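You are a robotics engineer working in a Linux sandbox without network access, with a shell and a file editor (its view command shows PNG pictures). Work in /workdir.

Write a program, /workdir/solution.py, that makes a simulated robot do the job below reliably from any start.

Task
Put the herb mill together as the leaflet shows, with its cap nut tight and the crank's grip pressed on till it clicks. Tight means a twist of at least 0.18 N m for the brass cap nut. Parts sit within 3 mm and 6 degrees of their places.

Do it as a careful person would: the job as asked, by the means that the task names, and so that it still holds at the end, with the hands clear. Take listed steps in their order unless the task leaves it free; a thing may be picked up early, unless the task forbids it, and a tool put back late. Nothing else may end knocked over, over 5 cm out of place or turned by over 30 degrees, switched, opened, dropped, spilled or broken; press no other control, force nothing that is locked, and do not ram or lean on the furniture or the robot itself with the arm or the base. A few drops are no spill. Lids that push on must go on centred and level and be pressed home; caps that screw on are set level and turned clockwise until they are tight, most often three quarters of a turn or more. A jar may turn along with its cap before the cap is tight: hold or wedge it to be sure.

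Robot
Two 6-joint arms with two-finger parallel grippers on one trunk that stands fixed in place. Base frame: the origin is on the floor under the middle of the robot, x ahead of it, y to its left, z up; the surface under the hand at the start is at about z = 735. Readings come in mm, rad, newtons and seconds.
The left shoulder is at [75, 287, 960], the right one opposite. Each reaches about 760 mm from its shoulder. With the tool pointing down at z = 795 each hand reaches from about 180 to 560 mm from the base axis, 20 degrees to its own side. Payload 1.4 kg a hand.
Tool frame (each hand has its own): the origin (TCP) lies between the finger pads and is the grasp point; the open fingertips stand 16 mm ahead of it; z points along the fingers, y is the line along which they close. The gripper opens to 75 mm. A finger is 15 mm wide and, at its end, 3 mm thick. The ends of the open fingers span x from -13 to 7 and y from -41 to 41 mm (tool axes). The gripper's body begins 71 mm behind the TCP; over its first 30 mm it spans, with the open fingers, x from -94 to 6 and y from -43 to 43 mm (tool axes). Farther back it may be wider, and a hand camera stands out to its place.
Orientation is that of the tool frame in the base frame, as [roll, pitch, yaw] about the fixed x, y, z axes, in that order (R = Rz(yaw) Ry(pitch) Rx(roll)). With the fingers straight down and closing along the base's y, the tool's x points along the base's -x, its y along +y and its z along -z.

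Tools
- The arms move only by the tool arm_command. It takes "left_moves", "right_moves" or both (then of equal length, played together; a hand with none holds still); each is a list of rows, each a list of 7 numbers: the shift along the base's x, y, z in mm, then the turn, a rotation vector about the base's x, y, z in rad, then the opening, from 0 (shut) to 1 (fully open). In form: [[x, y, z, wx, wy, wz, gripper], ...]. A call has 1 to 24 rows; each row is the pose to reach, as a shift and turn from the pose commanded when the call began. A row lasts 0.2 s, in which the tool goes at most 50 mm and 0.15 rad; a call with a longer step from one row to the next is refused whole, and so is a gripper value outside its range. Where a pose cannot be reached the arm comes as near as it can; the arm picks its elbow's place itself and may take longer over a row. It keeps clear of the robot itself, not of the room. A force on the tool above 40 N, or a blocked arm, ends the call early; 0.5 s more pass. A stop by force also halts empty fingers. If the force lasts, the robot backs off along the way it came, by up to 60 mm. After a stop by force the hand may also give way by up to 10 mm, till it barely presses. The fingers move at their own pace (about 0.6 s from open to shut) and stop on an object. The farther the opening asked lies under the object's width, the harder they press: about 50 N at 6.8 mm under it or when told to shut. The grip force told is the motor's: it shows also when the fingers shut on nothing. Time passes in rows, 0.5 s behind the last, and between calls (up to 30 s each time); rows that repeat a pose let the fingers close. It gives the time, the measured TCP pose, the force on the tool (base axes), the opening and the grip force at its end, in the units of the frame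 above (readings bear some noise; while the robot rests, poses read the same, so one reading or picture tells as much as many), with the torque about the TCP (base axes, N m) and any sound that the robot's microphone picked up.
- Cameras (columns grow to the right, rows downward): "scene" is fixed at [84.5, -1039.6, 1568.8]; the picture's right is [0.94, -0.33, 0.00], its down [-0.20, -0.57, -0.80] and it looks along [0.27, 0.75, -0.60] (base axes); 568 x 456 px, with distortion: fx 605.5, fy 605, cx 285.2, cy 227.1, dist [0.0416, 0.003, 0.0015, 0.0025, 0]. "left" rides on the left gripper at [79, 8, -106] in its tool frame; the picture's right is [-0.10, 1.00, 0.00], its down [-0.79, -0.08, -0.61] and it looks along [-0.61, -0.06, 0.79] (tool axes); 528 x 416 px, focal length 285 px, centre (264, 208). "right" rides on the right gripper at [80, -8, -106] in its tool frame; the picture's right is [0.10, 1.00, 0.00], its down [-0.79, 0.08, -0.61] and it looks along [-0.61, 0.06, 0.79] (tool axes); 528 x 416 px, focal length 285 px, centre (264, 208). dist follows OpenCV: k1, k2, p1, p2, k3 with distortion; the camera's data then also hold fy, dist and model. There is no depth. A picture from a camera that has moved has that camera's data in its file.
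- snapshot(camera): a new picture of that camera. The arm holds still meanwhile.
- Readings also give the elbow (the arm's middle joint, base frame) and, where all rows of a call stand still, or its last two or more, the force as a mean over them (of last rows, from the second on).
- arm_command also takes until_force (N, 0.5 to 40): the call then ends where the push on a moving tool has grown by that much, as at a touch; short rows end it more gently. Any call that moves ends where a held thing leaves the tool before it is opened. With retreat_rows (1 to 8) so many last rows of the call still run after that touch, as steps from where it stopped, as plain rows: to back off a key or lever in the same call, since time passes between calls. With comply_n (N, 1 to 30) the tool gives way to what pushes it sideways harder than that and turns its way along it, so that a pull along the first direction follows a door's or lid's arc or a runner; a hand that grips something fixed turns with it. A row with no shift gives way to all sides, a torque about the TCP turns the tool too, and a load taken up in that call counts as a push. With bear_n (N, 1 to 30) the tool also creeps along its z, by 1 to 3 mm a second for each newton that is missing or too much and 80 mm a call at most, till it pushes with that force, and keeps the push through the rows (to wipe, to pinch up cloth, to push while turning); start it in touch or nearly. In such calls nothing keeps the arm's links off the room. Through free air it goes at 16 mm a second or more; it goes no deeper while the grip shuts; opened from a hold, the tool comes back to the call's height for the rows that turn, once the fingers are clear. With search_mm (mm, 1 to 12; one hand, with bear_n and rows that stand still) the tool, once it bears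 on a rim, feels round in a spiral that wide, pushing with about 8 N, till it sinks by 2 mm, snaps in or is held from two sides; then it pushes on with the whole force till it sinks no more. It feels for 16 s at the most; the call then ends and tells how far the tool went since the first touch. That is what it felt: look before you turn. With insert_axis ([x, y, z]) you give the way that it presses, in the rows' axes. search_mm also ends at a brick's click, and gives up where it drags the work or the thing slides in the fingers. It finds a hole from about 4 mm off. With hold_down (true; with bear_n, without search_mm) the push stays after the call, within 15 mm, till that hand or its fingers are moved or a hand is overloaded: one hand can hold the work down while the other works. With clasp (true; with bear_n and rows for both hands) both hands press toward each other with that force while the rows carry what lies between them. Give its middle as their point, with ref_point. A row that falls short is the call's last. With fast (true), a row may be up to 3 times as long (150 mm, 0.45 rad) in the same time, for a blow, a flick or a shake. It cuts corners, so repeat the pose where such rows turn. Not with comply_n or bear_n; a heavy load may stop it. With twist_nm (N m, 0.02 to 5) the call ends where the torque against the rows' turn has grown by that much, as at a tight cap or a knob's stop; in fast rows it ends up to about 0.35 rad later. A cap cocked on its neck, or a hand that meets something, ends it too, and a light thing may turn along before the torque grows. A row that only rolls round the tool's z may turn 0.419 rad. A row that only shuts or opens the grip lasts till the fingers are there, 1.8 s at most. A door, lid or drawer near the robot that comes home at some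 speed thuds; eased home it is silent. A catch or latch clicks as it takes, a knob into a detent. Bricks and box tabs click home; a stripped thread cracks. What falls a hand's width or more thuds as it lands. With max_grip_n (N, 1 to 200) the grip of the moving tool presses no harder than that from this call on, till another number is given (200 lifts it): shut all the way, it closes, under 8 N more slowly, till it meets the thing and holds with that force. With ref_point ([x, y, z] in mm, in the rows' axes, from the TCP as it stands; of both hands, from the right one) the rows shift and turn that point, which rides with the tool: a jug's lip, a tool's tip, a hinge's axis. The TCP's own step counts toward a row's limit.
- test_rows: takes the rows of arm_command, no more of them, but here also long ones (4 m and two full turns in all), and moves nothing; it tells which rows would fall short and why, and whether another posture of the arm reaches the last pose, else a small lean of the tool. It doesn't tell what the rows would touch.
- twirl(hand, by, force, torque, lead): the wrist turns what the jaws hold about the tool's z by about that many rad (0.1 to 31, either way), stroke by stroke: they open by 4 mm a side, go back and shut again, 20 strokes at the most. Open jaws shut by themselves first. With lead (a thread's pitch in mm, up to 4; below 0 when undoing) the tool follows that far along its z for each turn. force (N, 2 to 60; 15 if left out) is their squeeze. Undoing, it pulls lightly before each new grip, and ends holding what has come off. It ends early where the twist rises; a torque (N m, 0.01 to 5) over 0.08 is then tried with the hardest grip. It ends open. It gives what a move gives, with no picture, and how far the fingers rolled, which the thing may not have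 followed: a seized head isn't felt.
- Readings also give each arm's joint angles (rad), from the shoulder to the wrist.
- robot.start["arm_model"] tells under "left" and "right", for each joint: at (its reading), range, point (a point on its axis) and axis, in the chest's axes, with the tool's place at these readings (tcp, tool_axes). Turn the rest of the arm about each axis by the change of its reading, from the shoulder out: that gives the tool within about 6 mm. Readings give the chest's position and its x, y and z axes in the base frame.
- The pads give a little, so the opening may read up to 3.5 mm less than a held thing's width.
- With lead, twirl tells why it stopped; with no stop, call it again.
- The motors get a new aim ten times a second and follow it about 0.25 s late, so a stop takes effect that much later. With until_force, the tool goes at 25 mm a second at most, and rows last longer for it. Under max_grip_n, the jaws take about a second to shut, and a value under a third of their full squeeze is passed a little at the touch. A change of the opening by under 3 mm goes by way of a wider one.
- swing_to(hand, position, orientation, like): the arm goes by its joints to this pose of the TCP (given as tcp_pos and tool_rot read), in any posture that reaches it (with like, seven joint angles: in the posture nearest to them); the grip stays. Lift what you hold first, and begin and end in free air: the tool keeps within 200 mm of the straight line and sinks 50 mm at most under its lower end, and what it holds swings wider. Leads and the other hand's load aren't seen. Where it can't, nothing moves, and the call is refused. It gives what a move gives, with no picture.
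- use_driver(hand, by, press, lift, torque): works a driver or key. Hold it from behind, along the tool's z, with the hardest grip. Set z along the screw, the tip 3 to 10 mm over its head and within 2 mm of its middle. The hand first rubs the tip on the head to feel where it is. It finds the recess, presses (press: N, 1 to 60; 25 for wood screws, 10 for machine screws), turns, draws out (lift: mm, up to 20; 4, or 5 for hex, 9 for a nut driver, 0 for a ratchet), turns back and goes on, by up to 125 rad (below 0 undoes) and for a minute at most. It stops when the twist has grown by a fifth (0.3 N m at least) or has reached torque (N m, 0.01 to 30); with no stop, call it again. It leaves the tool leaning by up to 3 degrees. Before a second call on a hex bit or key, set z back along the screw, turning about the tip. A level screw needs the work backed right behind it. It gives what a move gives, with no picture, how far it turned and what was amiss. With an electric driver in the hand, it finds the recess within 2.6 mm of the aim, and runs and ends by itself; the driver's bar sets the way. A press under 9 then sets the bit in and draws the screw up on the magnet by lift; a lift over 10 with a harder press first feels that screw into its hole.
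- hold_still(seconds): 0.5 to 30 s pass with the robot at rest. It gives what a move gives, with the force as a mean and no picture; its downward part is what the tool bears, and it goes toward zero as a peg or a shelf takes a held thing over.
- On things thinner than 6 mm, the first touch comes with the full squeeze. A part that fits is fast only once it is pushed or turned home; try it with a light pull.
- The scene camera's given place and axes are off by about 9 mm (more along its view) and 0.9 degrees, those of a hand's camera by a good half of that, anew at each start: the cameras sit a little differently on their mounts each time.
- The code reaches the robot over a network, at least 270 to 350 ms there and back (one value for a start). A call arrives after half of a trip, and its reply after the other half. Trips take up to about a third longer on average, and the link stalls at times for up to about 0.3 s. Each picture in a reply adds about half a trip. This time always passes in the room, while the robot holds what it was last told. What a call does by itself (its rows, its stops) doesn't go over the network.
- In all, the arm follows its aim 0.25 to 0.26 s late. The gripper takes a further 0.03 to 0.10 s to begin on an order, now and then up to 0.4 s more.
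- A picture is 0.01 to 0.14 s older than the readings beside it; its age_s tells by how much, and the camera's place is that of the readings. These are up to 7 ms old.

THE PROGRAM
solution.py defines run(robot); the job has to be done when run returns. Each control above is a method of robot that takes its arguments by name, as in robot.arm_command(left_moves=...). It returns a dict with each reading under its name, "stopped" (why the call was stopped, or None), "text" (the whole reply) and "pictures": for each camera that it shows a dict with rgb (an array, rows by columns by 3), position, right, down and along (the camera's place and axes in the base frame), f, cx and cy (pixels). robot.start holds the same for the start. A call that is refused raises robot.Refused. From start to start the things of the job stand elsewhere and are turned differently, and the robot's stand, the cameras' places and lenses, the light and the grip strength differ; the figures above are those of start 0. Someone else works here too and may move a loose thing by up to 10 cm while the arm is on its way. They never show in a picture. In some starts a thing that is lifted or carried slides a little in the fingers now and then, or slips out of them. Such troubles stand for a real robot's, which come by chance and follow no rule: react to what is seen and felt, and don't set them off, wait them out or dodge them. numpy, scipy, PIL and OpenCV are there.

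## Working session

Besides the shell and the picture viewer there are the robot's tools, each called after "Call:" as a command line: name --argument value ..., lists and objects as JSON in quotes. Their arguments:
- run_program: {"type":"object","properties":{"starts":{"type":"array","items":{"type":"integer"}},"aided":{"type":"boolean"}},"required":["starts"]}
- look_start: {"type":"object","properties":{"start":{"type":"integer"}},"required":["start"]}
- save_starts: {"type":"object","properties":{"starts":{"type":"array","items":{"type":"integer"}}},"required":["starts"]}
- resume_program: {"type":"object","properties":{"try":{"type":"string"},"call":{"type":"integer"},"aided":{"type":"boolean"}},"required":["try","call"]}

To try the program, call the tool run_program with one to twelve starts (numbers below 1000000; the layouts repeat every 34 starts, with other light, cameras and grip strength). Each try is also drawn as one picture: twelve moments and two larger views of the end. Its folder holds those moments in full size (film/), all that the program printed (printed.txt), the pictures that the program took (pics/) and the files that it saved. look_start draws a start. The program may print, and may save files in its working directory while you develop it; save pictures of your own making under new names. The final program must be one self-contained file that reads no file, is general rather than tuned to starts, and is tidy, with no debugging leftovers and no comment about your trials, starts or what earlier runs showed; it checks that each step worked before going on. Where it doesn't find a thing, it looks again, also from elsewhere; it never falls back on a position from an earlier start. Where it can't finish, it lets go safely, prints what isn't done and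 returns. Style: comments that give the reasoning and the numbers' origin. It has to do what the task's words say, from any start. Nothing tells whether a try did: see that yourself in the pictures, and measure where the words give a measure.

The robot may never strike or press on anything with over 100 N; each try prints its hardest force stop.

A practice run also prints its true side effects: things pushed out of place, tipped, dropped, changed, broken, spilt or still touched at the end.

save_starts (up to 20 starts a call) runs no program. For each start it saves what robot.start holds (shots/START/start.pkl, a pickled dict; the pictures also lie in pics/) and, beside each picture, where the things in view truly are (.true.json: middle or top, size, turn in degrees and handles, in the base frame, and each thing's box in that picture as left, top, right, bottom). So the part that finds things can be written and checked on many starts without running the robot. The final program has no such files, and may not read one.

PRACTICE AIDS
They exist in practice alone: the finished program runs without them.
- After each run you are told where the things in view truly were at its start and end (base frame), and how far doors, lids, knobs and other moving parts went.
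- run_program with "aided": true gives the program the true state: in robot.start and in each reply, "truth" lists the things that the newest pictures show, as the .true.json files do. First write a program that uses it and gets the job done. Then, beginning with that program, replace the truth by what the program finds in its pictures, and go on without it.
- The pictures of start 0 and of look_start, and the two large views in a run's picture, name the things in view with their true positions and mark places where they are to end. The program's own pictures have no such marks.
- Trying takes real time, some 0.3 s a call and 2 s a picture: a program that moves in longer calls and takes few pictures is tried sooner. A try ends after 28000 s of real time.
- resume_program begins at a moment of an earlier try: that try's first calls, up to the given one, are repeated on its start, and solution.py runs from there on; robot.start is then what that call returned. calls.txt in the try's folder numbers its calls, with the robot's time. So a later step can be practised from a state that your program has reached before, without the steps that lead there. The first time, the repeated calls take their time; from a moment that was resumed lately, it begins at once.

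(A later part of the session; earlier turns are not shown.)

```bash
cd /workdir && cat src/k_nut.py src/h_scout.py
```

```text
# ---------------------------------------------------------------------------
# The last steps: crank, nut, grip and box.
# ---------------------------------------------------------------------------

class Fitter(Stack):
    def on_shaft(self, arm, grasp, yaws, height):
        """Joint angles for a grasp on the shaft's top; yaws count from the mill's."""
        mill = self.things[MILL].pose
        top = apply(self.things[CONE].pose, (NUT.seat - CONE.seat) * UP)
        axis = shifted(mill, (top - apply(mill, NUT.seat * UP)) * [1, 1, 0])
        return inverse(arm.base, axis @ at(z=height + 0 * np.asarray(yaws), yaw=yaws) @ grasp)

    def square_up(self):
        """Turns the shaft so that its square is in line with the mill. Fingers that shut on the
        square turn it parallel to themselves unless it stands over 28 degrees askew; then
        they stay 9.5 mm apart instead of 7, and it is within 22 degrees of a line 40 degrees on."""
        arm = self.arms[0]
        self.park(self.arms[1])
        grasp, yaws, height = tool_at((0, 0, 16.3)), np.arange(0, 360, 90), CRANK.seat + 3
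        yaw = yaws[np.nanargmin(np.abs(self.on_shaft(arm, grasp, yaws + 20, height)[:, 5]))]
        arm.grip = 28 / 75
        self.go(arm, self.on_shaft(arm, grasp, yaw, 190))
        for turn in (0, 40, 0, 0, 40, 0):
            self.measure([arm])
            arm.poise(forward(arm.base, self.on_shaft(arm, grasp, yaw + turn, height)), PADS, 8)
            self.measure([arm])
            arm.touch_down(forward(arm.base, self.on_shaft(arm, grasp, yaw + turn, height)), PADS)
            arm.set_grip(0, max_grip_n=200)
            say("square", turn, arm.opening)
            parallel = 5.5 < arm.opening < 8.2
            if parallel and turn:
                arm.follow(self.on_shaft(arm, grasp, span(yaw + turn, yaw, 8)[1:], height + 0.5), 20, free=False)
            arm.set_grip(28)
            if parallel and not turn:
                cone, off = self.things[CONE], yaw_of(inv(self.things[CONE].pose) @ arm.tool @ inv(grasp))
                cone.pose = cone.pose @ turned(2, off - yaw)
                return arm.line(shifted(arm.tool, 30 * UP), 10)
        raise Trouble("the shaft's square can't be turned into line")

    def put_crank(self):
        self.square_up()
        arm, goal = self.bring(CRANK)
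        arms = self.approach(arm, goal)
        self.thread(arms, goal)
        off = yaw_of(inv(self.things[MILL].pose) @ self.things[CRANK].pose)
        if abs(off) > 2:
            arm.follow(self.on_shaft(arm, inv(arm.hold), span(off, 0, 8)[1:], CRANK.seat), 12, free=False)
            self.things[CONE].pose = self.things[CONE].pose @ turned(2, -off)
        self.leave(arms)

    def plan_strokes(self, grasp):
        """The right hand's pose with its fingers to both sides of the crank's end, and the yaws
        between which the left hand can then turn the nut."""
        worker, holder = self.arms
        yaws = np.arange(0, 360, 10)
        postures = self.on_shaft(worker, grasp, yaws, NUT.seat + 3)
        free = (worker.slack(postures) > 0.05) & (worker.slack(self.on_shaft(worker, grasp, yaws, STEPS[NUT].hover)) > 0.02)
        # The lower corner of the fingertips lies beside the crank as it droops.
        cages = self.place_of(CRANK, None, CRANK.seat) @ tool_at((45, 0, -8.5), 180, np.arange(60, 91, 5)) @ at(-5.1, 0, -16.3)
        best = (3, None)
        for cage in cages[np.isfinite(pose_costs(self.room, holder, [cages, cages @ at(z=-45)], 36, self.mounted))]:
            clear = free.copy()
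            clear[free] = apart(arm_spheres(worker, postures[free], 40), arm_spheres(holder, inverse(holder.base, cage), 36)) > 5
            runs = np.cumprod([np.roll(clear, -n) for n in range(15)], 0).sum(0) - 1
            scores = runs - np.abs(np.nan_to_num(postures[(np.arange(36) + runs // 2) % 36, 5])) / 4
            last = scores.argmax()
            best = max(best, (scores[last], (cage, yaws[last] + 10 * runs[last], yaws[last])), key=lambda found: found[0])
        if best[1] is None:
            raise Trouble("no hand can hold the crank while the nut is turned")
        return best[1]

    def stroke(self, grasp, first, last, pace, **stop):
        """One clockwise turn of the nut between two yaws, with the crank held so that the shaft can't
        follow, and the way back. Both hands open between strokes, so that nothing stays strained.
        Gives how far the fingers went, and the twist at the end."""
        worker, holder = self.arms
        holder.set_grip(0, max_grip_n=200)
        worker.set_grip(0, max_grip_n=200)
        if not (23 < worker.opening < 29 and 14 < holder.opening < 24):
            raise Trouble("the fingers have not got the nut and the crank")
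        worker.follow(self.on_shaft(worker, grasp, span(first, last, 8)[1:], self.floor_of(NUT) - 0.5), pace, free=False, **stop)
        now = last + (yaw_of(inv(self.things[MILL].pose) @ worker.tool @ inv(grasp)) - last + 20) % 360 - 20
        twist = worker.reply[worker.hand + "_moment"][2]
        self.unscrewed = max(0, self.unscrewed - (first - now) / 360 * PITCH)
        say("stroke", int(first - now), self.unscrewed, twist, worker.opening, holder.opening)
        worker.set_grip(40)
        holder.set_grip(36)
        if worker.adrift:
            worker.resync()
        worker.follow(self.on_shaft(worker, grasp, span(now - 1, first, 8)[1:], self.floor_of(NUT)), 48)
        return first - now, twist

    def tighten(self):
        worker, holder = self.arms
        grasp = next(grip.tool for grip in NUT.grips if grip.lean == 0)
        _, first, last = self.plan_strokes(grasp)
        self.park(holder)
        worker.grip, holder.grip = 40 / 75, 36 / 75
        self.go(worker, self.on_shaft(worker, grasp, first, STEPS[NUT].hover))
        self.measure([worker])
        cage, first, last = self.plan_strokes(grasp)
        worker.line(forward(worker.base, self.on_shaft(worker, grasp, first, STEPS[NUT].hover)))
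        self.go(holder, inverse(holder.base, cage @ at(z=-45)))
        view = self.stack_view(holder, False)
        cage = holder.tool @ inv(view.tool) @ cage
        say("holder off by", gap(holder.tool, view.tool) * D6, first - last)
        holder.line(cage @ at(z=-5), 8)
        holder.line(cage, 4)
        worker.line(forward(worker.base, self.on_shaft(worker, grasp, first, self.floor_of(NUT))), 5)
        stalls, spare = 0, 3 * 360
        while stalls < 2 and spare > 0:
            self.measure([worker])
            turn, _ = self.stroke(grasp, first, last, 48, twist_nm=0.35)
            stalls = stalls + 1 if turn < 35 else 0
            spare -= turn * (self.unscrewed == 0)
        # The twist is read to about 0.15 N m only. So the fingers go on till they slip on the
        # nut, which with their full squeeze takes well over the 0.18 N m asked for.
        twists = [self.stroke(grasp, first, first - 40, 14)[1] for _ in range(3)]
        worker.line(shifted(worker.tool, 30 * UP), 10)
        holder.line(holder.tool @ at(z=-45), 10)
        left, self.unscrewed = self.unscrewed, 0
        self.things[CRANK].pose = self.place_of(CRANK)
        self.things[NUT].pose = self.place_of(NUT)
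        self.measure([worker, holder])
        say("tight?", twists, left, self.shares, self.miss_of(CRANK), true_miss(NUT), true_miss(CRANK))
        short = self.sits([worker, holder], NUT)
        if short > 2 or np.median(twists) < 0.25:
            self.unscrewed = min(max(short, 0), THREAD)
            raise Trouble("the cap nut is not tight")

    def put_grip(self):
        arm, goal = self.bring(GRIP)
        arms = self.approach(arm, goal)
        self.thread(arms, goal)
        # The crank is brought round to where the leaflet shows it, which also sets the shaft upright.
        arm.ease()
        self.measure(arms)
        way = apply(self.things[MILL].pose, (PIN, 0, GRIP.seat)) - self.things[GRIP].pose[:3, 3]
        arm.line(shifted(arm.tool, way * [1, 1, 0] + min(way[2], 1) * UP), 3, free=False)
        self.things[CONE].pose = self.place_of(CONE)
        for part in (LID, SPACER, CRANK):
            self.things[part].pose = self.place_of(part, -yaw_of(inv(self.things[MILL].pose) @ self.things[CONE].pose))
        self.snapped |= arm.clicked
        self.leave(arms)

    def snap_grip(self):
        """Squeezes the grip onto its pin, with one finger on its top and one under the crank. Pushing
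        harder from above would lever the shaft out of the mill."""
        say("snapped?", self.snapped)
        if self.snapped:
            return
        # The pads' middle lies 1 mm low, so that the upper finger touches first.
        turn, dip, roll = lattice(range(-90, 91, 15), (80, 90), (-90, 90)).T
        grasps = tool_at((PIN, 0, 20), 180 + turn, dip) @ turned(2, roll) @ pose(-PADS)
        tools = self.things[CRANK].pose @ grasps
        costs = np.array([pose_costs(self.room, arm, [tools, tools @ at(z=-55)], 75, self.mounted) for arm in self.arms])
        costs += np.abs(turn) / 45 + (90 - dip) / 5
        side, best = np.unravel_index(costs.argmin(), costs.shape)
        if np.isinf(costs.min()):
            raise Trouble("no hand can reach the grip from the side")
        arm = self.arms[side]
        self.park(self.other(arm))
        arm.grip, arm.clicked = 1.0, False
        self.go(arm, inverse(arm.base, tools[best] @ at(z=-55)))
        for back in (20, 0):
            self.measure([arm])
            arm.line(self.things[CRANK].pose @ grasps[best] @ at(z=-back), 5)
        arm.set_grip(0, max_grip_n=200)
        say("squeezed", arm.hand, turn[best], dip[best], roll[best], arm.opening, arm.clicked, true_miss(GRIP), true_miss(NUT))
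        # Home, crank and grip are 42 mm high together; fingers that stand a little askew read 2 mm more.
        self.snapped = arm.clicked or 38 < arm.opening < 44.6
        arm.set_grip(75)
        arm.line(arm.tool @ at(z=-55), 8)
        if not self.snapped:
            raise Trouble("the grip does not click")

    def put_box(self):
        """Slides the box into the opening. It has only 1.4 mm of play to each side, so it goes in askew:
        one corner first, then sideways against the post by that corner, and then straight."""
        def nose(x, y, z, yaw, pitch=3):
            return self.things[MILL].pose @ at(side * x, y - 49.6, BOX.seat + z, side * yaw) @ turned(0, -pitch) @ at(y=-82.2)
        self.drawn, side = BOX_OUT, -1
        allowed = np.array([grip.seats for grip in BOX.grips]) & (np.arange(2) == 0)[:, None, None]
        arm, _ = self.fetch(BOX, [nose(0, 82.2 - BOX_OUT + 8, 0, 0, 0)], 8, allowed)
        arms = self.approach(arm, lambda height: nose(-3.3, -17, height - BOX.seat, 9))
        for _ in range(4):
            for place in ((-3.3, -14, 9, 9), (-3.3, -13, -2, 9), (-3.3, 2, -2, 9), (5.5, 3, -2, 9), (3.5, 14, -2, 5)):
                arm.line(nose(*place) @ inv(arm.hold), 2.5, free=place[2] > 0)
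                if not 0 < place[1] < 10:
                    self.measure(arms)
                    say("box", place, apply(inv(self.things[MILL].pose) @ self.things[BOX].pose, (0, 82.2, 0)) - [0, -49.6, BOX.seat], self.miss_of(BOX)[3:], self.shares, true_miss(BOX))
            # With its other corner caught on the post, the nose's middle would be at most 3 mm in.
            if self.miss_of(BOX)[1] > BOX_OUT - 82.2 + 6:
                arm.line(nose(0, 82.2 - BOX_OUT + 3, -1, 0, 1.5) @ inv(arm.hold), 2.5, free=False)
                self.measure(arms)
                return self.leave(arms)
            arm.line(nose(0, -17, 1, 5) @ inv(arm.hold), 4, free=False)
            side = -side
        raise Trouble("the catch box does not enter its opening")

    def push_box(self):
        """Pushes the box home by its knob, with the shut fingers, leaning away from the stack."""
        arm, box = self.arms[0], self.things[BOX]
        yaw, lean, roll = lattice(range(0, 181, 30), range(0, 51, 10), range(-50, 51, 10)).T
        tips = tool_at((0, -28, 18), yaw, lean, roll) @ at(1.7, 0, -16.3)
        out, home = self.drawn + 20, self.place_of(BOX, 0) @ at(y=self.drawn)
        box.pose = home @ at(y=20)
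        costs = [pose_costs(self.room, arm, [home @ at(y=y) @ tips], 0, (MILL, BOX)) + (lean + np.abs(roll) + np.abs(yaw - 90) / 3) / 120
                 for y in (-out, 10)]
        box.pose = self.place_of(BOX, 0)
        # If no one lean suits both ends of the way, the hand leans over as it pushes.
        cost = costs[0][:, None] + costs[1] + cdist(*[np.c_[yaw, lean, roll]] * 2) / 12
        first, last = np.unravel_index(cost.argmin(), cost.shape)
        say("push", cost.min(), [(int(yaw[k]), int(lean[k]), int(roll[k])) for k in (first, last)])
        if np.isinf(cost.min()):
            raise Trouble("the hand can't reach the box's knob")

        def push_to(y, pace):
            leaning = np.clip((out + y) / (out + 10), 0, 1) * gap(tips[last], tips[first])
            arm.line(home @ at(y=y) @ nudged(tips[first], leaning), pace, free=False)
            return apply(inv(home) @ arm.tool, (-1.7, 0, 16.3))[1] + 28
        arm.grip = 0.0
        self.go(arm, inverse(arm.base, home @ at(y=-out) @ tips[first]))
        # Half out, the box hangs askew and jams under a finger that holds it so. So it is pushed in
        # strokes and let go in between. Aimed 10 mm too far, the soft arm pushes with about 5 N.
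        reached = 15 - out
        for _ in range(8):
            aim = min(reached + 18, 10)
            reached = push_to(aim, 4)
            say("pushed", aim, reached, arm.force)
            if aim == 10:
                break
            push_to(reached - 6, 6)
        push_to(-20, 8)
        self.drawn, box.pose = 0.0, home
        short = self.sits(self.overlook(BOX), BOX)
        if short > 2.5:
            self.drawn = min(short, BOX_OUT)
            raise Trouble("the catch box is not all the way in")


# ---------------------------------------------------------------------------
# Looking around.
# ---------------------------------------------------------------------------

# Place, yaw and pitch of the left hand, and mirrored of the right one, whose pictures cover the table.
SURVEY = [(270, 320, 950, 0, -15), (205, 300, 1030, 0, 6), (380, 320, 1030, 0, 8), (470, 300, 1030, 0, 25),
          (410, 100, 1030, -12, 22), (300, 90, 1030, -15, 8), (200, 120, 1030, -15, 4)]
SIGHT = unit([-0.28, 0, 0.96])      # in the tool frame, the middle of what the fingers leave free of the picture


class Scout:
    def __init__(self, robot):
        self.robot = robot
        self.arms = [Arm(robot, hand) for hand in BASES]
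        self.room = Room(self.arms)
        self.things = self.room.things
        self.mounted = []
        self.missing = set()        # parts that are not where they were last seen
        self.postures = {arm: [park_of(arm)] for arm in self.arms}       # from which it has looked

    def other(self, arm):
        return self.arms[arm is self.arms[0]]

    def look(self, arm):
        view = View(arm, self.robot.snapshot(camera=arm.hand)["pictures"][arm.hand])
        view.add_hand(self.other(arm))
        return view

    def go(self, arm, joints, skip=()):
        """Takes an arm through free air to these joint angles, with the other one out of its way."""
        if np.isnan(joints).any():
            raise Trouble("a pose is out of reach")
        if arm.adrift:
            arm.resync()
        try:
            path = self.room.route(arm, arm.joints, joints, (arm.held, *skip))
        except Trouble:
            via = inverse(arm.base, tool_at((300, 0.9 * arm.base[1], 1020), 0, 15))
            path = np.vstack([self.room.route(arm, a, b, (arm.held, *skip)) for a, b in ((arm.joints, via), (via, joints))])
        # The crank hangs out of the fingers by its whole length.
        if not arm.follow(path, 18 if arm.held is CRANK else 30 if arm.held else 42):
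            raise Trouble("the arm was stopped on its way")

    def park(self, arm):
        if norm(arm.joints - park_of(arm)) > 0.15:
            self.go(arm, park_of(arm))

    def match(self, view, part, T, known, reach=0, depths=(0,), beside=None, expected=None):
        """Fits a part in a picture, near the pose T, with all other things as possible blockers."""
        view.blockers = [(other.shape, thing.pose) for other, thing in self.things.items()
                         if other not in (part, BOARD) and (beside is None or other in beside)]
        fit = view.seek(part.shape, T, known, reach, depths, expected)
        note("match", view, part, T, fit)
        return fit

    def survey(self):
        """Pictures of the whole table, from heights at which no loose part can be in the way."""
        views = []
        for arm in self.arms:
            self.park(self.other(arm))
            arm.grip, side = 1.0, np.sign(arm.base[1])
            for x, y, z, yaw, pitch in SURVEY:
                with suppress(Trouble):
                    self.go(arm, inverse(arm.base, tool_at((x, side * y, z), side * yaw, pitch)))
                    views.append(self.look(arm))
        return views

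    def inspect(self, arm, part, count, nearest=220):
        """Close pictures of a part, each from a posture unlike the earlier ones."""
        target, views = self.things[part].middle, []
        turn, pitch, far = lattice(range(-75, 76, 15), range(-35, 46, 10), nearest + np.array([0, 50, 100])).T
        tools = tool_at([0, 0, 0], heading(target - arm.base) + turn, pitch)
        eyes = target - far[:, None] * apply(tools, SIGHT)
        joints = inverse(arm.base, shifted(tools, eyes - apply(tools, arm.mount[:3, 3])))
        sight, others = np.linspace(eyes, target, 16)[1:-1], [other for other in self.things if other not in (part, BOARD)]
        good = (arm.slack(joints) > 0.12) & (np.minimum(self.room.fixed_distance(sight), self.room.distance(sight, others, 12)).min(0) > 10)
        joints, far = joints[good], far[good]
        self.park(self.other(arm))
        arm.grip = 1.0
        while len(views) < count and len(joints):
            novelty = np.min([norm(joints - posture) for posture in self.postures[arm]], 0)
            best = (far / 120 + norm(joints - arm.joints) / 4 - np.minimum(novelty, 1.2)).argmin()
            if self.room.clearance(arm, joints[best], 75) > 20:
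                with suppress(Trouble):
                    self.go(arm, joints[best])
                    self.postures[arm].append(arm.joints)
                    views.append(self.look(arm))
            joints, far = np.delete(joints, best, 0), np.delete(far, best)
        return views

    def settle(self, part, T):
        """Notes a part's pose. On level ground, its height and tilt are known better than a picture tells."""
        lying = self.room.rested(part, T)
        level = self.room.is_flat(part, T) and abs(self.room.height(part, T)) < 10 and lying[2, :3] @ T[2, :3] > 0.97
        self.things[part] = Thing(part, lying, spread(200, 0.5, 0.3, 60)) if level else Thing(part, T)

    def identify(self, views, part, fallen, reach=1000):
        """Searches pictures for a part, within `reach` of where it was. Gives the rating."""
        score, T = search(self.room, views, part, fallen, reach)
        say("seen", part.name, score, T is not None and (apply(T, part.middle), int(yaw_of(T)), int(tilt_of(T))), true_place(part))
        if score > 0.25:
            self.settle(part, T)
            self.missing.discard(part)
        return score

    def calibrate(self, views, parts, reach):
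        """Adjusts the arms' errors, and the poses of these parts, to the pictures."""
        for part in parts:
            thing = self.things[part]
            for view in clearest(views, apply(thing.pose, part.skin[::len(part.skin) // 20]), 14 if part is MILL else 7):
                fit = self.match(view, part, thing.pose, spread(8, 4, 3, 4), reach)
                if fit.share > 0.62 and fit.length > 2.5 * min(part.radius, 40):
                    thing.saw(fit)
        misfit = adjust(self.arms, list(self.things.values()), 4)
        say("calibrated", len(misfit), np.percentile(misfit, [50, 90, 100]))
        for view in views:
            view.update()

    def explore(self):
        """Finds the board, the leaflet and the parts, and calibrates the arms by them."""
        for arm in self.arms:
            self.park(arm)
        views = self.survey()
        own = {arm: [view for view in views if view.arm is arm] for arm in self.arms}
        for arm in self.arms:
            if not any(find_mount(view) for view in own[arm][1:]):
                raise Trouble(f"the {arm.hand} camera does not show its fingers")
            for view in own[arm]:
                view.update()
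            arm.wood = wood_of(own[arm])
        board = self.things[BOARD] = find_board(self.arms, views)
        for arm in self.arms:
            arm.table = table_of(own[arm], board)
        self.things[LEAFLET] = find_leaflet(views, board)
        scores = {part: self.identify(views, part, part is CONE) for part in COLOURS}
        self.calibrate(views, [part for part in COLOURS if scores[part] > 0.42], 8)
        # Close pictures confirm each part and tell which way round it lies.
        close = []
        for arm in self.arms:
            far = {part: [norm((thing.middle - each.base)[:2]) for each in (arm, self.other(arm))]
                   for part, thing in self.things.items() if part in COLOURS}
            for part in sorted(far, key=lambda part: self.things[part].middle[1] * arm.base[1]):
                if far[part][0] < far[part][1] + 60 or part is MILL:
                    close += self.inspect(arm, part, 3 if part is MILL else 1 + (len(part.spins) <= 2 or scores[part] < 0.42))
        self.calibrate(close, [part for part in COLOURS if scores[part] > 0.42], 14)
        for view in views:
            view.update()
        for part in COLOURS:
            if part not in self.things or scores[part] < 0.5 or len(part.spins) <= 2:
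                if part not in self.things or self.identify(views + close, part, part is CONE, 70) < 0.38:
                    self.things.pop(part, None)
                    self.identify(views + close, part, True)
        for part in COLOURS:
            if part not in self.things:
                self.missing.add(part)
                self.find(part)
            elif self.things[part].sightings:
                self.settle(part, self.things[part].pose)

    def lost(self, part):
        self.missing.add(part)
        self.things[part] = Thing(part, self.room.rested(part, self.things[part].pose))

    def find(self, part):
        """Looks for a missing part around where it was, else all over the table, and then closely."""
        def nearer_arm():
            return min(self.arms, key=lambda arm: norm(self.things[part].middle - arm.base))
        for wide in (part not in self.things, True, True):
            if part not in self.missing:
                return
            views = self.survey() if wide else self.inspect(nearer_arm(), part, 3, 310)
            if self.identify(views, part, True, 1000 if wide else 190) > 0.25:
                views += self.inspect(nearer_arm(), part, 2)
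                if self.identify(views, part, True, 60) < 0.35:
                    self.missing.add(part)
        if part in self.missing:
            raise Trouble(f"the {part.name} is not to be found")
```

```bash
cd /workdir && cat src/j_stack.py
```

```text
# ---------------------------------------------------------------------------
# The stack on the mill. One camera can't tell a part that is higher from one that is nearer,
# so the idle hand watches from the side.
# ---------------------------------------------------------------------------

def step(parent, play, tilt, gate, hover, offset=(0, 0)):
    """parent: what guides a part; play and tilt: how loosely (mm, degrees). Heights of the part's
    underside in the mill: where it meets its guide, and where it is brought to."""
    return SimpleNamespace(parent=parent, play=play, tilt=tilt, gate=gate, hover=hover, offset=offset)


STEPS = {SCREEN: step(MILL, 0.3, 0.5, 83.6, 98), RING: step(MILL, 0.3, 0.5, 73.6, 95),
         CONE: step(MILL, 0.4, 1.2, 83.6, 102), HOPPER: step(RING, 0.5, 0.7, 91.2, 195),
         LID: step(CONE, 0.25, 1.0, 161.6, 196), SPACER: step(CONE, 0.35, 1.5, 161.6, 196),
         CRANK: step(CONE, 0.7, 2.5, 168.6, 196), NUT: step(CONE, 0.4, 1.5, 182.6, 197),
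         GRIP: step(CRANK, 0.5, 2.0, 187, 202, (PIN, 0)), BOX: step(MILL, 0.8, 1.0, 11, 32, (0, -49.6))}
RING_TOP = RING.seat + 30.4     # the cone has this mouth to pass before it meets its post
THREAD, PITCH = 6.3, 1.0        # how far the nut screws down, and how far in a turn
BOX_OUT = 60.0      # this far out, the box hangs in its opening, and the hand that holds it is 25 mm from the hopper


class Stack(Hands):
    def __init__(self, robot):
        super().__init__(robot)
        self.unscrewed, self.drawn = THREAD, BOX_OUT        # how far the nut and the box still have to go
        self.snapped = False        # has the grip clicked?
        self.perched = False        # was the part that was last checked seen on its way in?

    def floor_of(self, part):
        return part.seat + self.unscrewed * (part is NUT)

    def place_of(self, part, yaw=None, height=None):
        """Where a part sits on its guide, or is on its way there; `yaw` counts from the guide's.
        Let go, the crank droops by 15 degrees over the shaft's shoulder; the nut's last 3 mm level it."""
        how = STEPS[part]
        guide = self.things[how.parent].pose
        yaw = yaw_of(inv(guide) @ self.things[part].pose) if yaw is None else yaw
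        T = guide @ at(*how.offset, (self.floor_of(part) if height is None else height) - how.parent.seat, yaw)
        if part is CRANK and height is None and CRANK in self.mounted:
            return T @ at(10) @ turned(1, min(15, 4.5 * self.unscrewed)) @ at(-10)
        return T @ at(y=-self.drawn * (part is BOX))

    def miss_of(self, part):
        """How a part lies against its place, in the place's axes (mm, degrees)."""
        return gap(inv(self.place_of(part)) @ self.things[part].pose, np.eye(4)) * np.r_[1, 1, 1, np.degrees([1, 1, 1])]

    def move_stack(self, T):
        by = gap(T @ inv(self.things[MILL].pose), np.eye(4))
        for part in self.mounted:
            self.things[part].pose = nudged(np.eye(4), by) @ self.things[part].pose

    def stack_view(self, arm, moves, unsure=None):
        """A picture in which the stack has been found. Either the stack is moved to where this camera
        sees it, or the camera to where the stack is."""
        view, mill = self.look(arm), self.things[MILL].pose
        for each in self.arms:
            if each.held:
                self.things[each.held].pose = each.tool @ each.hold
        view.blockers = [(thing.part.shape, thing.pose) for thing in self.things.values()
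                         if thing.part is unsure or thing.part not in (*self.mounted, BOARD)]
        stack = Group([(part.shape, inv(mill) @ self.things[part].pose) for part in self.mounted if part is not unsure])
        fit = view.seek(stack, mill, spread(6, 6, 1.2, 2), 30, (-8, 0, 8))
        if moves and fit.share < 0.36:      # someone may have moved the mill
            wide = view.seek(stack, mill, spread(40, 4, 1.2, 10), 64, (-60, -30, 0, 30, 60))
            fit = wide if wide.share > 0.6 else fit
        if fit.share < 0.36 or fit.length < 150:
            say("stack not seen", arm.hand, fit.share, fit.length)
        elif moves:
            self.move_stack(fit.pose)
        else:
            by = mill @ inv(fit.pose)
            view.camera, view.tool = by @ view.camera, by @ view.tool
        return view

    def measure(self, arms, unsure=None):
        """Refines the poses of the mill, the parts on it and the part in the first arm's hand from a
        picture of each arm, by least squares. The second camera's own place is left open; an
        `unsure` part is left out. Gives the pictures."""
        worker, held = arms[0], arms[0].held
        parts = [part for part in self.mounted if part is not unsure] + [held] * bool(held)
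        terms, sightings, views, shares = [], [], [], {}

        def add(weight, offset, pull=np.zeros(6), robust=False, **blocks):
            rows = np.zeros((6, 6 * len(parts) + 6))
            for index, block in blocks.values():
                rows[:, 6 * index:6 * index + 6] += block
            terms.append((rows, weight, weight @ offset - pull, offset, robust))

        for arm in arms:
            views.append(self.stack_view(arm, arm is worker, unsure))
            for part in parts[:-1] if held and arm is worker else parts:
                T = self.things[part].pose
                if part is held:
                    fit = self.match(views[-1], part, T, spread(2.5, 2.5, 2, 3), 5)
                else:
                    fit = self.match(views[-1], part, T, spread(1.2, 1.0, 0.5 if part is MILL else 1 + STEPS[part].tilt, 2), 4)
                if fit.length > (200 if part is MILL else 2.5 * min(part.radius, 40)):
                    shares[part] = max(shares.get(part, 0), fit.share)
                    if fit.share > 0.6:
                        sightings.append((part, fit, arm is not worker))
        self.shares = {p.name[-4:]: int(100 * s) for p, s in shares.items() if p in (MILL, CONE, CRANK, held) or s < 0.5}

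        for part, fit, aside in sightings:
            T = self.things[part].pose
            add(fit.weight * min(1, (fit.share - 0.45) / 0.3), gap(T, fit.pose), fit.pull, True, own=(parts.index(part), np.eye(6)),
                camera=(len(parts), aside * lever(self.things[MILL].pose, T)))
        add(spread(3, 3, 1, 1), np.zeros(6), own=(len(parts), np.eye(6)))
        for k, part in enumerate(parts):
            T = self.things[part].pose
            if part is MILL:
                add(spread(3, 3, 1, 1), np.zeros(6), own=(k, np.eye(6)))
            elif part is held:
                add(hold_known(worker, 1.5), gap(T, worker.tool @ worker.anchor), own=(k, np.eye(6)))
            else:
                how = STEPS[part]
                play = 4 if part is BOX and self.drawn else how.play
                add(spread(play, 0.3 + how.tilt / 4, how.tilt, 5), gap(T, self.place_of(part)), own=(k, np.eye(6)),
                    guide=(parts.index(how.parent), -lever(self.things[how.parent].pose, T)))
        change = np.zeros(6 * len(parts) + 6)
        for _ in range(6):
            trust = [1 / (1 + robust * (rows @ change + offset) @ weight @ (rows @ change + offset) / 12)
                     for rows, weight, _, offset, robust in terms]
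            change = -np.linalg.solve(sum(t * rows.T @ weight @ rows for t, (rows, weight, *_) in zip(trust, terms)),
                                      sum(t * rows.T @ pull for t, (rows, _, pull, *_) in zip(trust, terms)))
        for part, own in zip(parts, change.reshape(-1, 6)):
            self.things[part].pose = nudged(self.things[part].pose, own)
        if held:
            worker.hold = nudged(np.eye(4), gap(inv(worker.tool) @ self.things[held].pose, np.eye(4)))
            worker.anchor = nudged(worker.anchor, 0.3 * gap(worker.hold, worker.anchor))
        return views

    def watch(self, worker, target, postures):
        """Brings the idle hand to where it sees a point from the side, clear of the working
        arm in these postures. Gives the arms whose cameras are of use."""
        arm = self.other(worker)
        turn, dip, far = np.array(list(itertools.product(range(-75, 76, 15), (15, 25, 35, 45), (240, 270, 310, 360)))).T
        yaw = heading(target - arm.base) + turn
        tools = tool_at([0, 0, 0], yaw, 60 - dip)
        sight = (turned(2, yaw) @ turned(1, dip))[:, :3, 0]
        joints = inverse(arm.base, shifted(tools, target - far[:, None] * sight - apply(tools, arm.mount[:3, 3])))
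        poor = worker.tool[:3, 1] if worker.held and worker.held.radius < SMALL else worker.tool[:3, :3] @ worker.mount[:3, 2]
        cost = far / 60 + np.abs(dip - 25) / 15 + 5 * np.cos(np.radians(yaw - heading(poor))) ** 2
        cost[arm.slack(joints) < 0.12] = np.inf
        arm.grip = 1.0
        for k in np.argsort(cost)[:np.isfinite(cost).sum()]:
            # The robot keeps its arms up to 50 mm farther apart than the spheres do.
            if all(self.room.clearance(arm, joints[k], 75, other=posture) > 12
                   and apart(arm_spheres(arm, joints[k], 75), arm_spheres(worker, posture)) > 60 for posture in postures):
                try:
                    self.go(arm, joints[k])
                    return [worker, arm]
                except Trouble:
                    if arm.adrift:
                        self.park(arm)
        return [worker]

    def height_of(self, arm):
        """Of the held part's underside, in the mill."""
        return (inv(self.place_of(arm.held, 0, 0)) @ arm.tool @ arm.hold)[2, 3]

    def approach(self, arm, goal):
        """Brings the held part over its guide, and the other hand to watch. goal: the part's pose
        at a height. Gives the arms whose cameras are of use."""
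        part, how = arm.held, STEPS[arm.held]
        self.go(arm, inverse(arm.base, goal(how.hover) @ inv(arm.hold)))
        self.in_hand(arm)
        lowest = inverse(arm.base, goal(part.seat) @ inv(arm.hold))
        arms = self.watch(arm, goal(how.gate + 10)[:3, 3], [arm.joints, lowest])
        self.measure(arms)
        return arms

    def line_up(self, arms, goal, gate, within=0.6, nose=np.zeros(3)):
        """Sets the wrist so that the shoulder's arc will lead the held part's nose through the gate."""
        arm, astray, above = arms[0], np.inf, 0
        for count in range(5):
            point, target = apply(arm.hold, nose), apply(goal(gate), nose)
            if count < 3 and (astray > 4 or above > 15):
                arm.poise(goal(gate) @ inv(arm.hold), point, 6)
            else:
                if above < 2.5:
                    arm.dip(point, target[2] + 6)
                arm.take_aim(point, target)
            self.measure(arms)
            point, target = apply(arm.hold, nose), apply(goal(gate), nose)
            joints, rates = arm.steered(point, target)
            astray, above = norm((joints - arm.joints)[3:5] * rates[3:5]), apply(arm.tool, point)[2] - target[2]
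            say("aim", self.miss_of(arm.held)[:5], astray, self.shares, true_miss(arm.held))
            if astray < within:
                break
        else:
            arm.take_aim(point, target)
        return point, target

    def press(self, arm, goal, floor):
        """Lowers the held part till it comes to rest. It goes in steps of 13 mm, so that the soft
        arm presses with under 10 N where it hangs."""
        height = np.inf
        while self.height_of(arm) < height - 4 and not arm.clicked:
            height = self.height_of(arm)
            arm.line(goal(max(height - 13, floor - 7)) @ inv(arm.hold), 3, free=False)

    def feel_key(self, arm, goal):
        """Turns a part that rests on its lugs or its square a little each way till it drops in.
        Steps of 7 degrees can't skip the 9 degrees of play."""
        seat = arm.held.seat
        for turn in (7, -7, 14, -14):
            height = self.height_of(arm)
            arm.line(goal(seat - 3) @ turned(2, turn) @ inv(arm.hold), 2.5, free=False)
            say("key", turn, height - seat, self.height_of(arm) - seat, true_miss(arm.held))
            if self.height_of(arm) < max(height - 2.5, seat + 2.5):
                arm.hold, arm.anchor = arm.hold @ turned(2, -turn), arm.anchor @ turned(2, -turn)
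                return self.press(arm, goal, seat)

    def thread(self, arms, goal):
        """Lowers the held part to where it comes to rest. Where it hangs, it is lifted and aimed
        anew; if it hangs there again, it is aimed a little to each side in turn."""
        arm = arms[0]
        part, how = arm.held, STEPS[arm.held]
        floor, gate, aside = self.floor_of(part), how.gate, np.zeros(3)
        if how.hover - gate > 25:
            arm.line(goal(gate + 16) @ inv(arm.hold), 5)
        for count in range(8):
            if count:
                # A nut that has taken to its thread would lift the shaft, so it is lifted least.
                arm.line(goal(max(gate, self.height_of(arm)) + (4 if part is NUT else 8)) @ inv(arm.hold), 4, free=False)
                self.in_hand(arm)
            if part is CONE and self.height_of(arm) > RING_TOP - 3:
                self.line_up(arms, goal, RING_TOP, 1.2)
                arm.line(goal(gate + 3) @ inv(arm.hold), 3, free=False)
            point, target = self.line_up(arms, lambda height: shifted(goal(height), aside), gate)
            arm.dip(point, target[2] - 5, free=False)
            self.press(arm, goal, floor)
            self.measure(arms)
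            say("pressed", self.miss_of(part), arm.force, self.shares, true_miss(part))
            if part in (RING, CRANK) and 4 < self.height_of(arm) - floor < 9.5:
                self.feel_key(arm, goal)
                self.measure(arms)
            over = self.height_of(arm) - floor
            # What has got well onto the shaft or the pin, but sticks in the hand's hold, goes on when let go.
            enough = how.gate - floor - 8 if part in (LID, SPACER, GRIP) else 2.5 if part is NUT else 3.5
            if (part is GRIP and arm.clicked) or (-8 < over < enough and norm(self.miss_of(part)[:2]) < 4.5 + 2 * (part is GRIP)):
                return
            # On the shaft it would drag the shaft along with each new aim.
            gate = how.gate if how.parent in (CONE, CRANK) else np.clip(floor + over, floor + 3, how.gate)
            aside = apply(turned(2, 137 * count), (1.5 * (count > 0), 0, 0))
        raise Trouble(f"the {part.name} does not go down to its seat")

    def sits(self, arms, part):
        """How far short of its place a part is: its outline is tried at each 3 mm along its way in.
        Infinite if it fits nowhere."""
        views, how = self.measure(arms, part), STEPS[part]
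        place, way = self.place_of(part), (0, -1, 0) if part is BOX else UP
        best = (0.5, np.inf, place)
        for short in range(-9 if part is BOX and self.drawn else 0, 31 if part is BOX else int(how.gate - part.seat) + 10, 3):
            T = place @ pose(short * np.array(way))
            fits = [self.match(view, part, T, spread(how.play + 0.7, 1, how.tilt + 0.7, 5), 3) for view in views]
            share = sum(fit.share * fit.length for fit in fits) / (sum(fit.length for fit in fits) + 10) + 0.08 * (short == 0)
            clearest = max(fits, key=lambda fit: fit.share * fit.length).pose
            best = max(best, (share, apply(inv(place), clearest[:3, 3]) @ way, clearest), key=lambda found: found[0])
        self.things[part] = Thing(part, best[2])
        self.perched = np.isfinite(best[1])
        say("sits?", part.name, best[0], best[1], self.miss_of(part), true_miss(part))
        return best[1]

    def is_in(self, arms, part):
        """Is a part where it should be when let go? The box need only have entered its opening, and
        the grip be on its pin."""
        return self.sits(arms, part) < (11 if part in (BOX, GRIP) else 2.8)

    def bring(self, part):
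        """Fetches a part. Gives the arm, and the part's pose over its seat at a height."""
        how = STEPS[part]
        seats = np.array([grip.seats for grip in part.grips])
        arm, T = self.fetch(part, [self.place_of(part, 0)], how.hover - self.floor_of(part), seats)
        yaw = yaw_of(inv(self.things[how.parent].pose) @ T)
        return arm, lambda height: self.place_of(part, yaw, height)

    def leave(self, arms):
        part = arms[0].held
        self.let_go(arms[0], overlap(part))
        self.mounted.append(part)
        if not self.is_in(arms, part):
            raise Trouble(f"the {part.name} does not sit in its place")

    def overlook(self, part):
        """Brings the left hand over a part of the stack, and the right one to its side."""
        arm, place = self.arms[0], self.things[MILL].pose[:3, 3]
        top = max(apply(self.things[each].pose, each.shape.cloud)[:, 2].max() for each in self.mounted)
        self.park(self.arms[1])
        arm.grip = 1.0
        if part is BOX:
            tool = self.things[MILL].pose @ tool_at((0, -165, 100), 90, 25)
        else:
            tool = tool_at((*place[:2], max(top + 40, 915)), heading(place - arm.base), 10)
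        self.go(arm, inverse(arm.base, tool))
        return self.watch(arm, self.place_of(part)[:3, 3], [arm.joints])

    def put_on(self, part):
        arm, goal = self.bring(part)
        arms = self.approach(arm, goal)
        self.thread(arms, goal)
        self.leave(arms)
```

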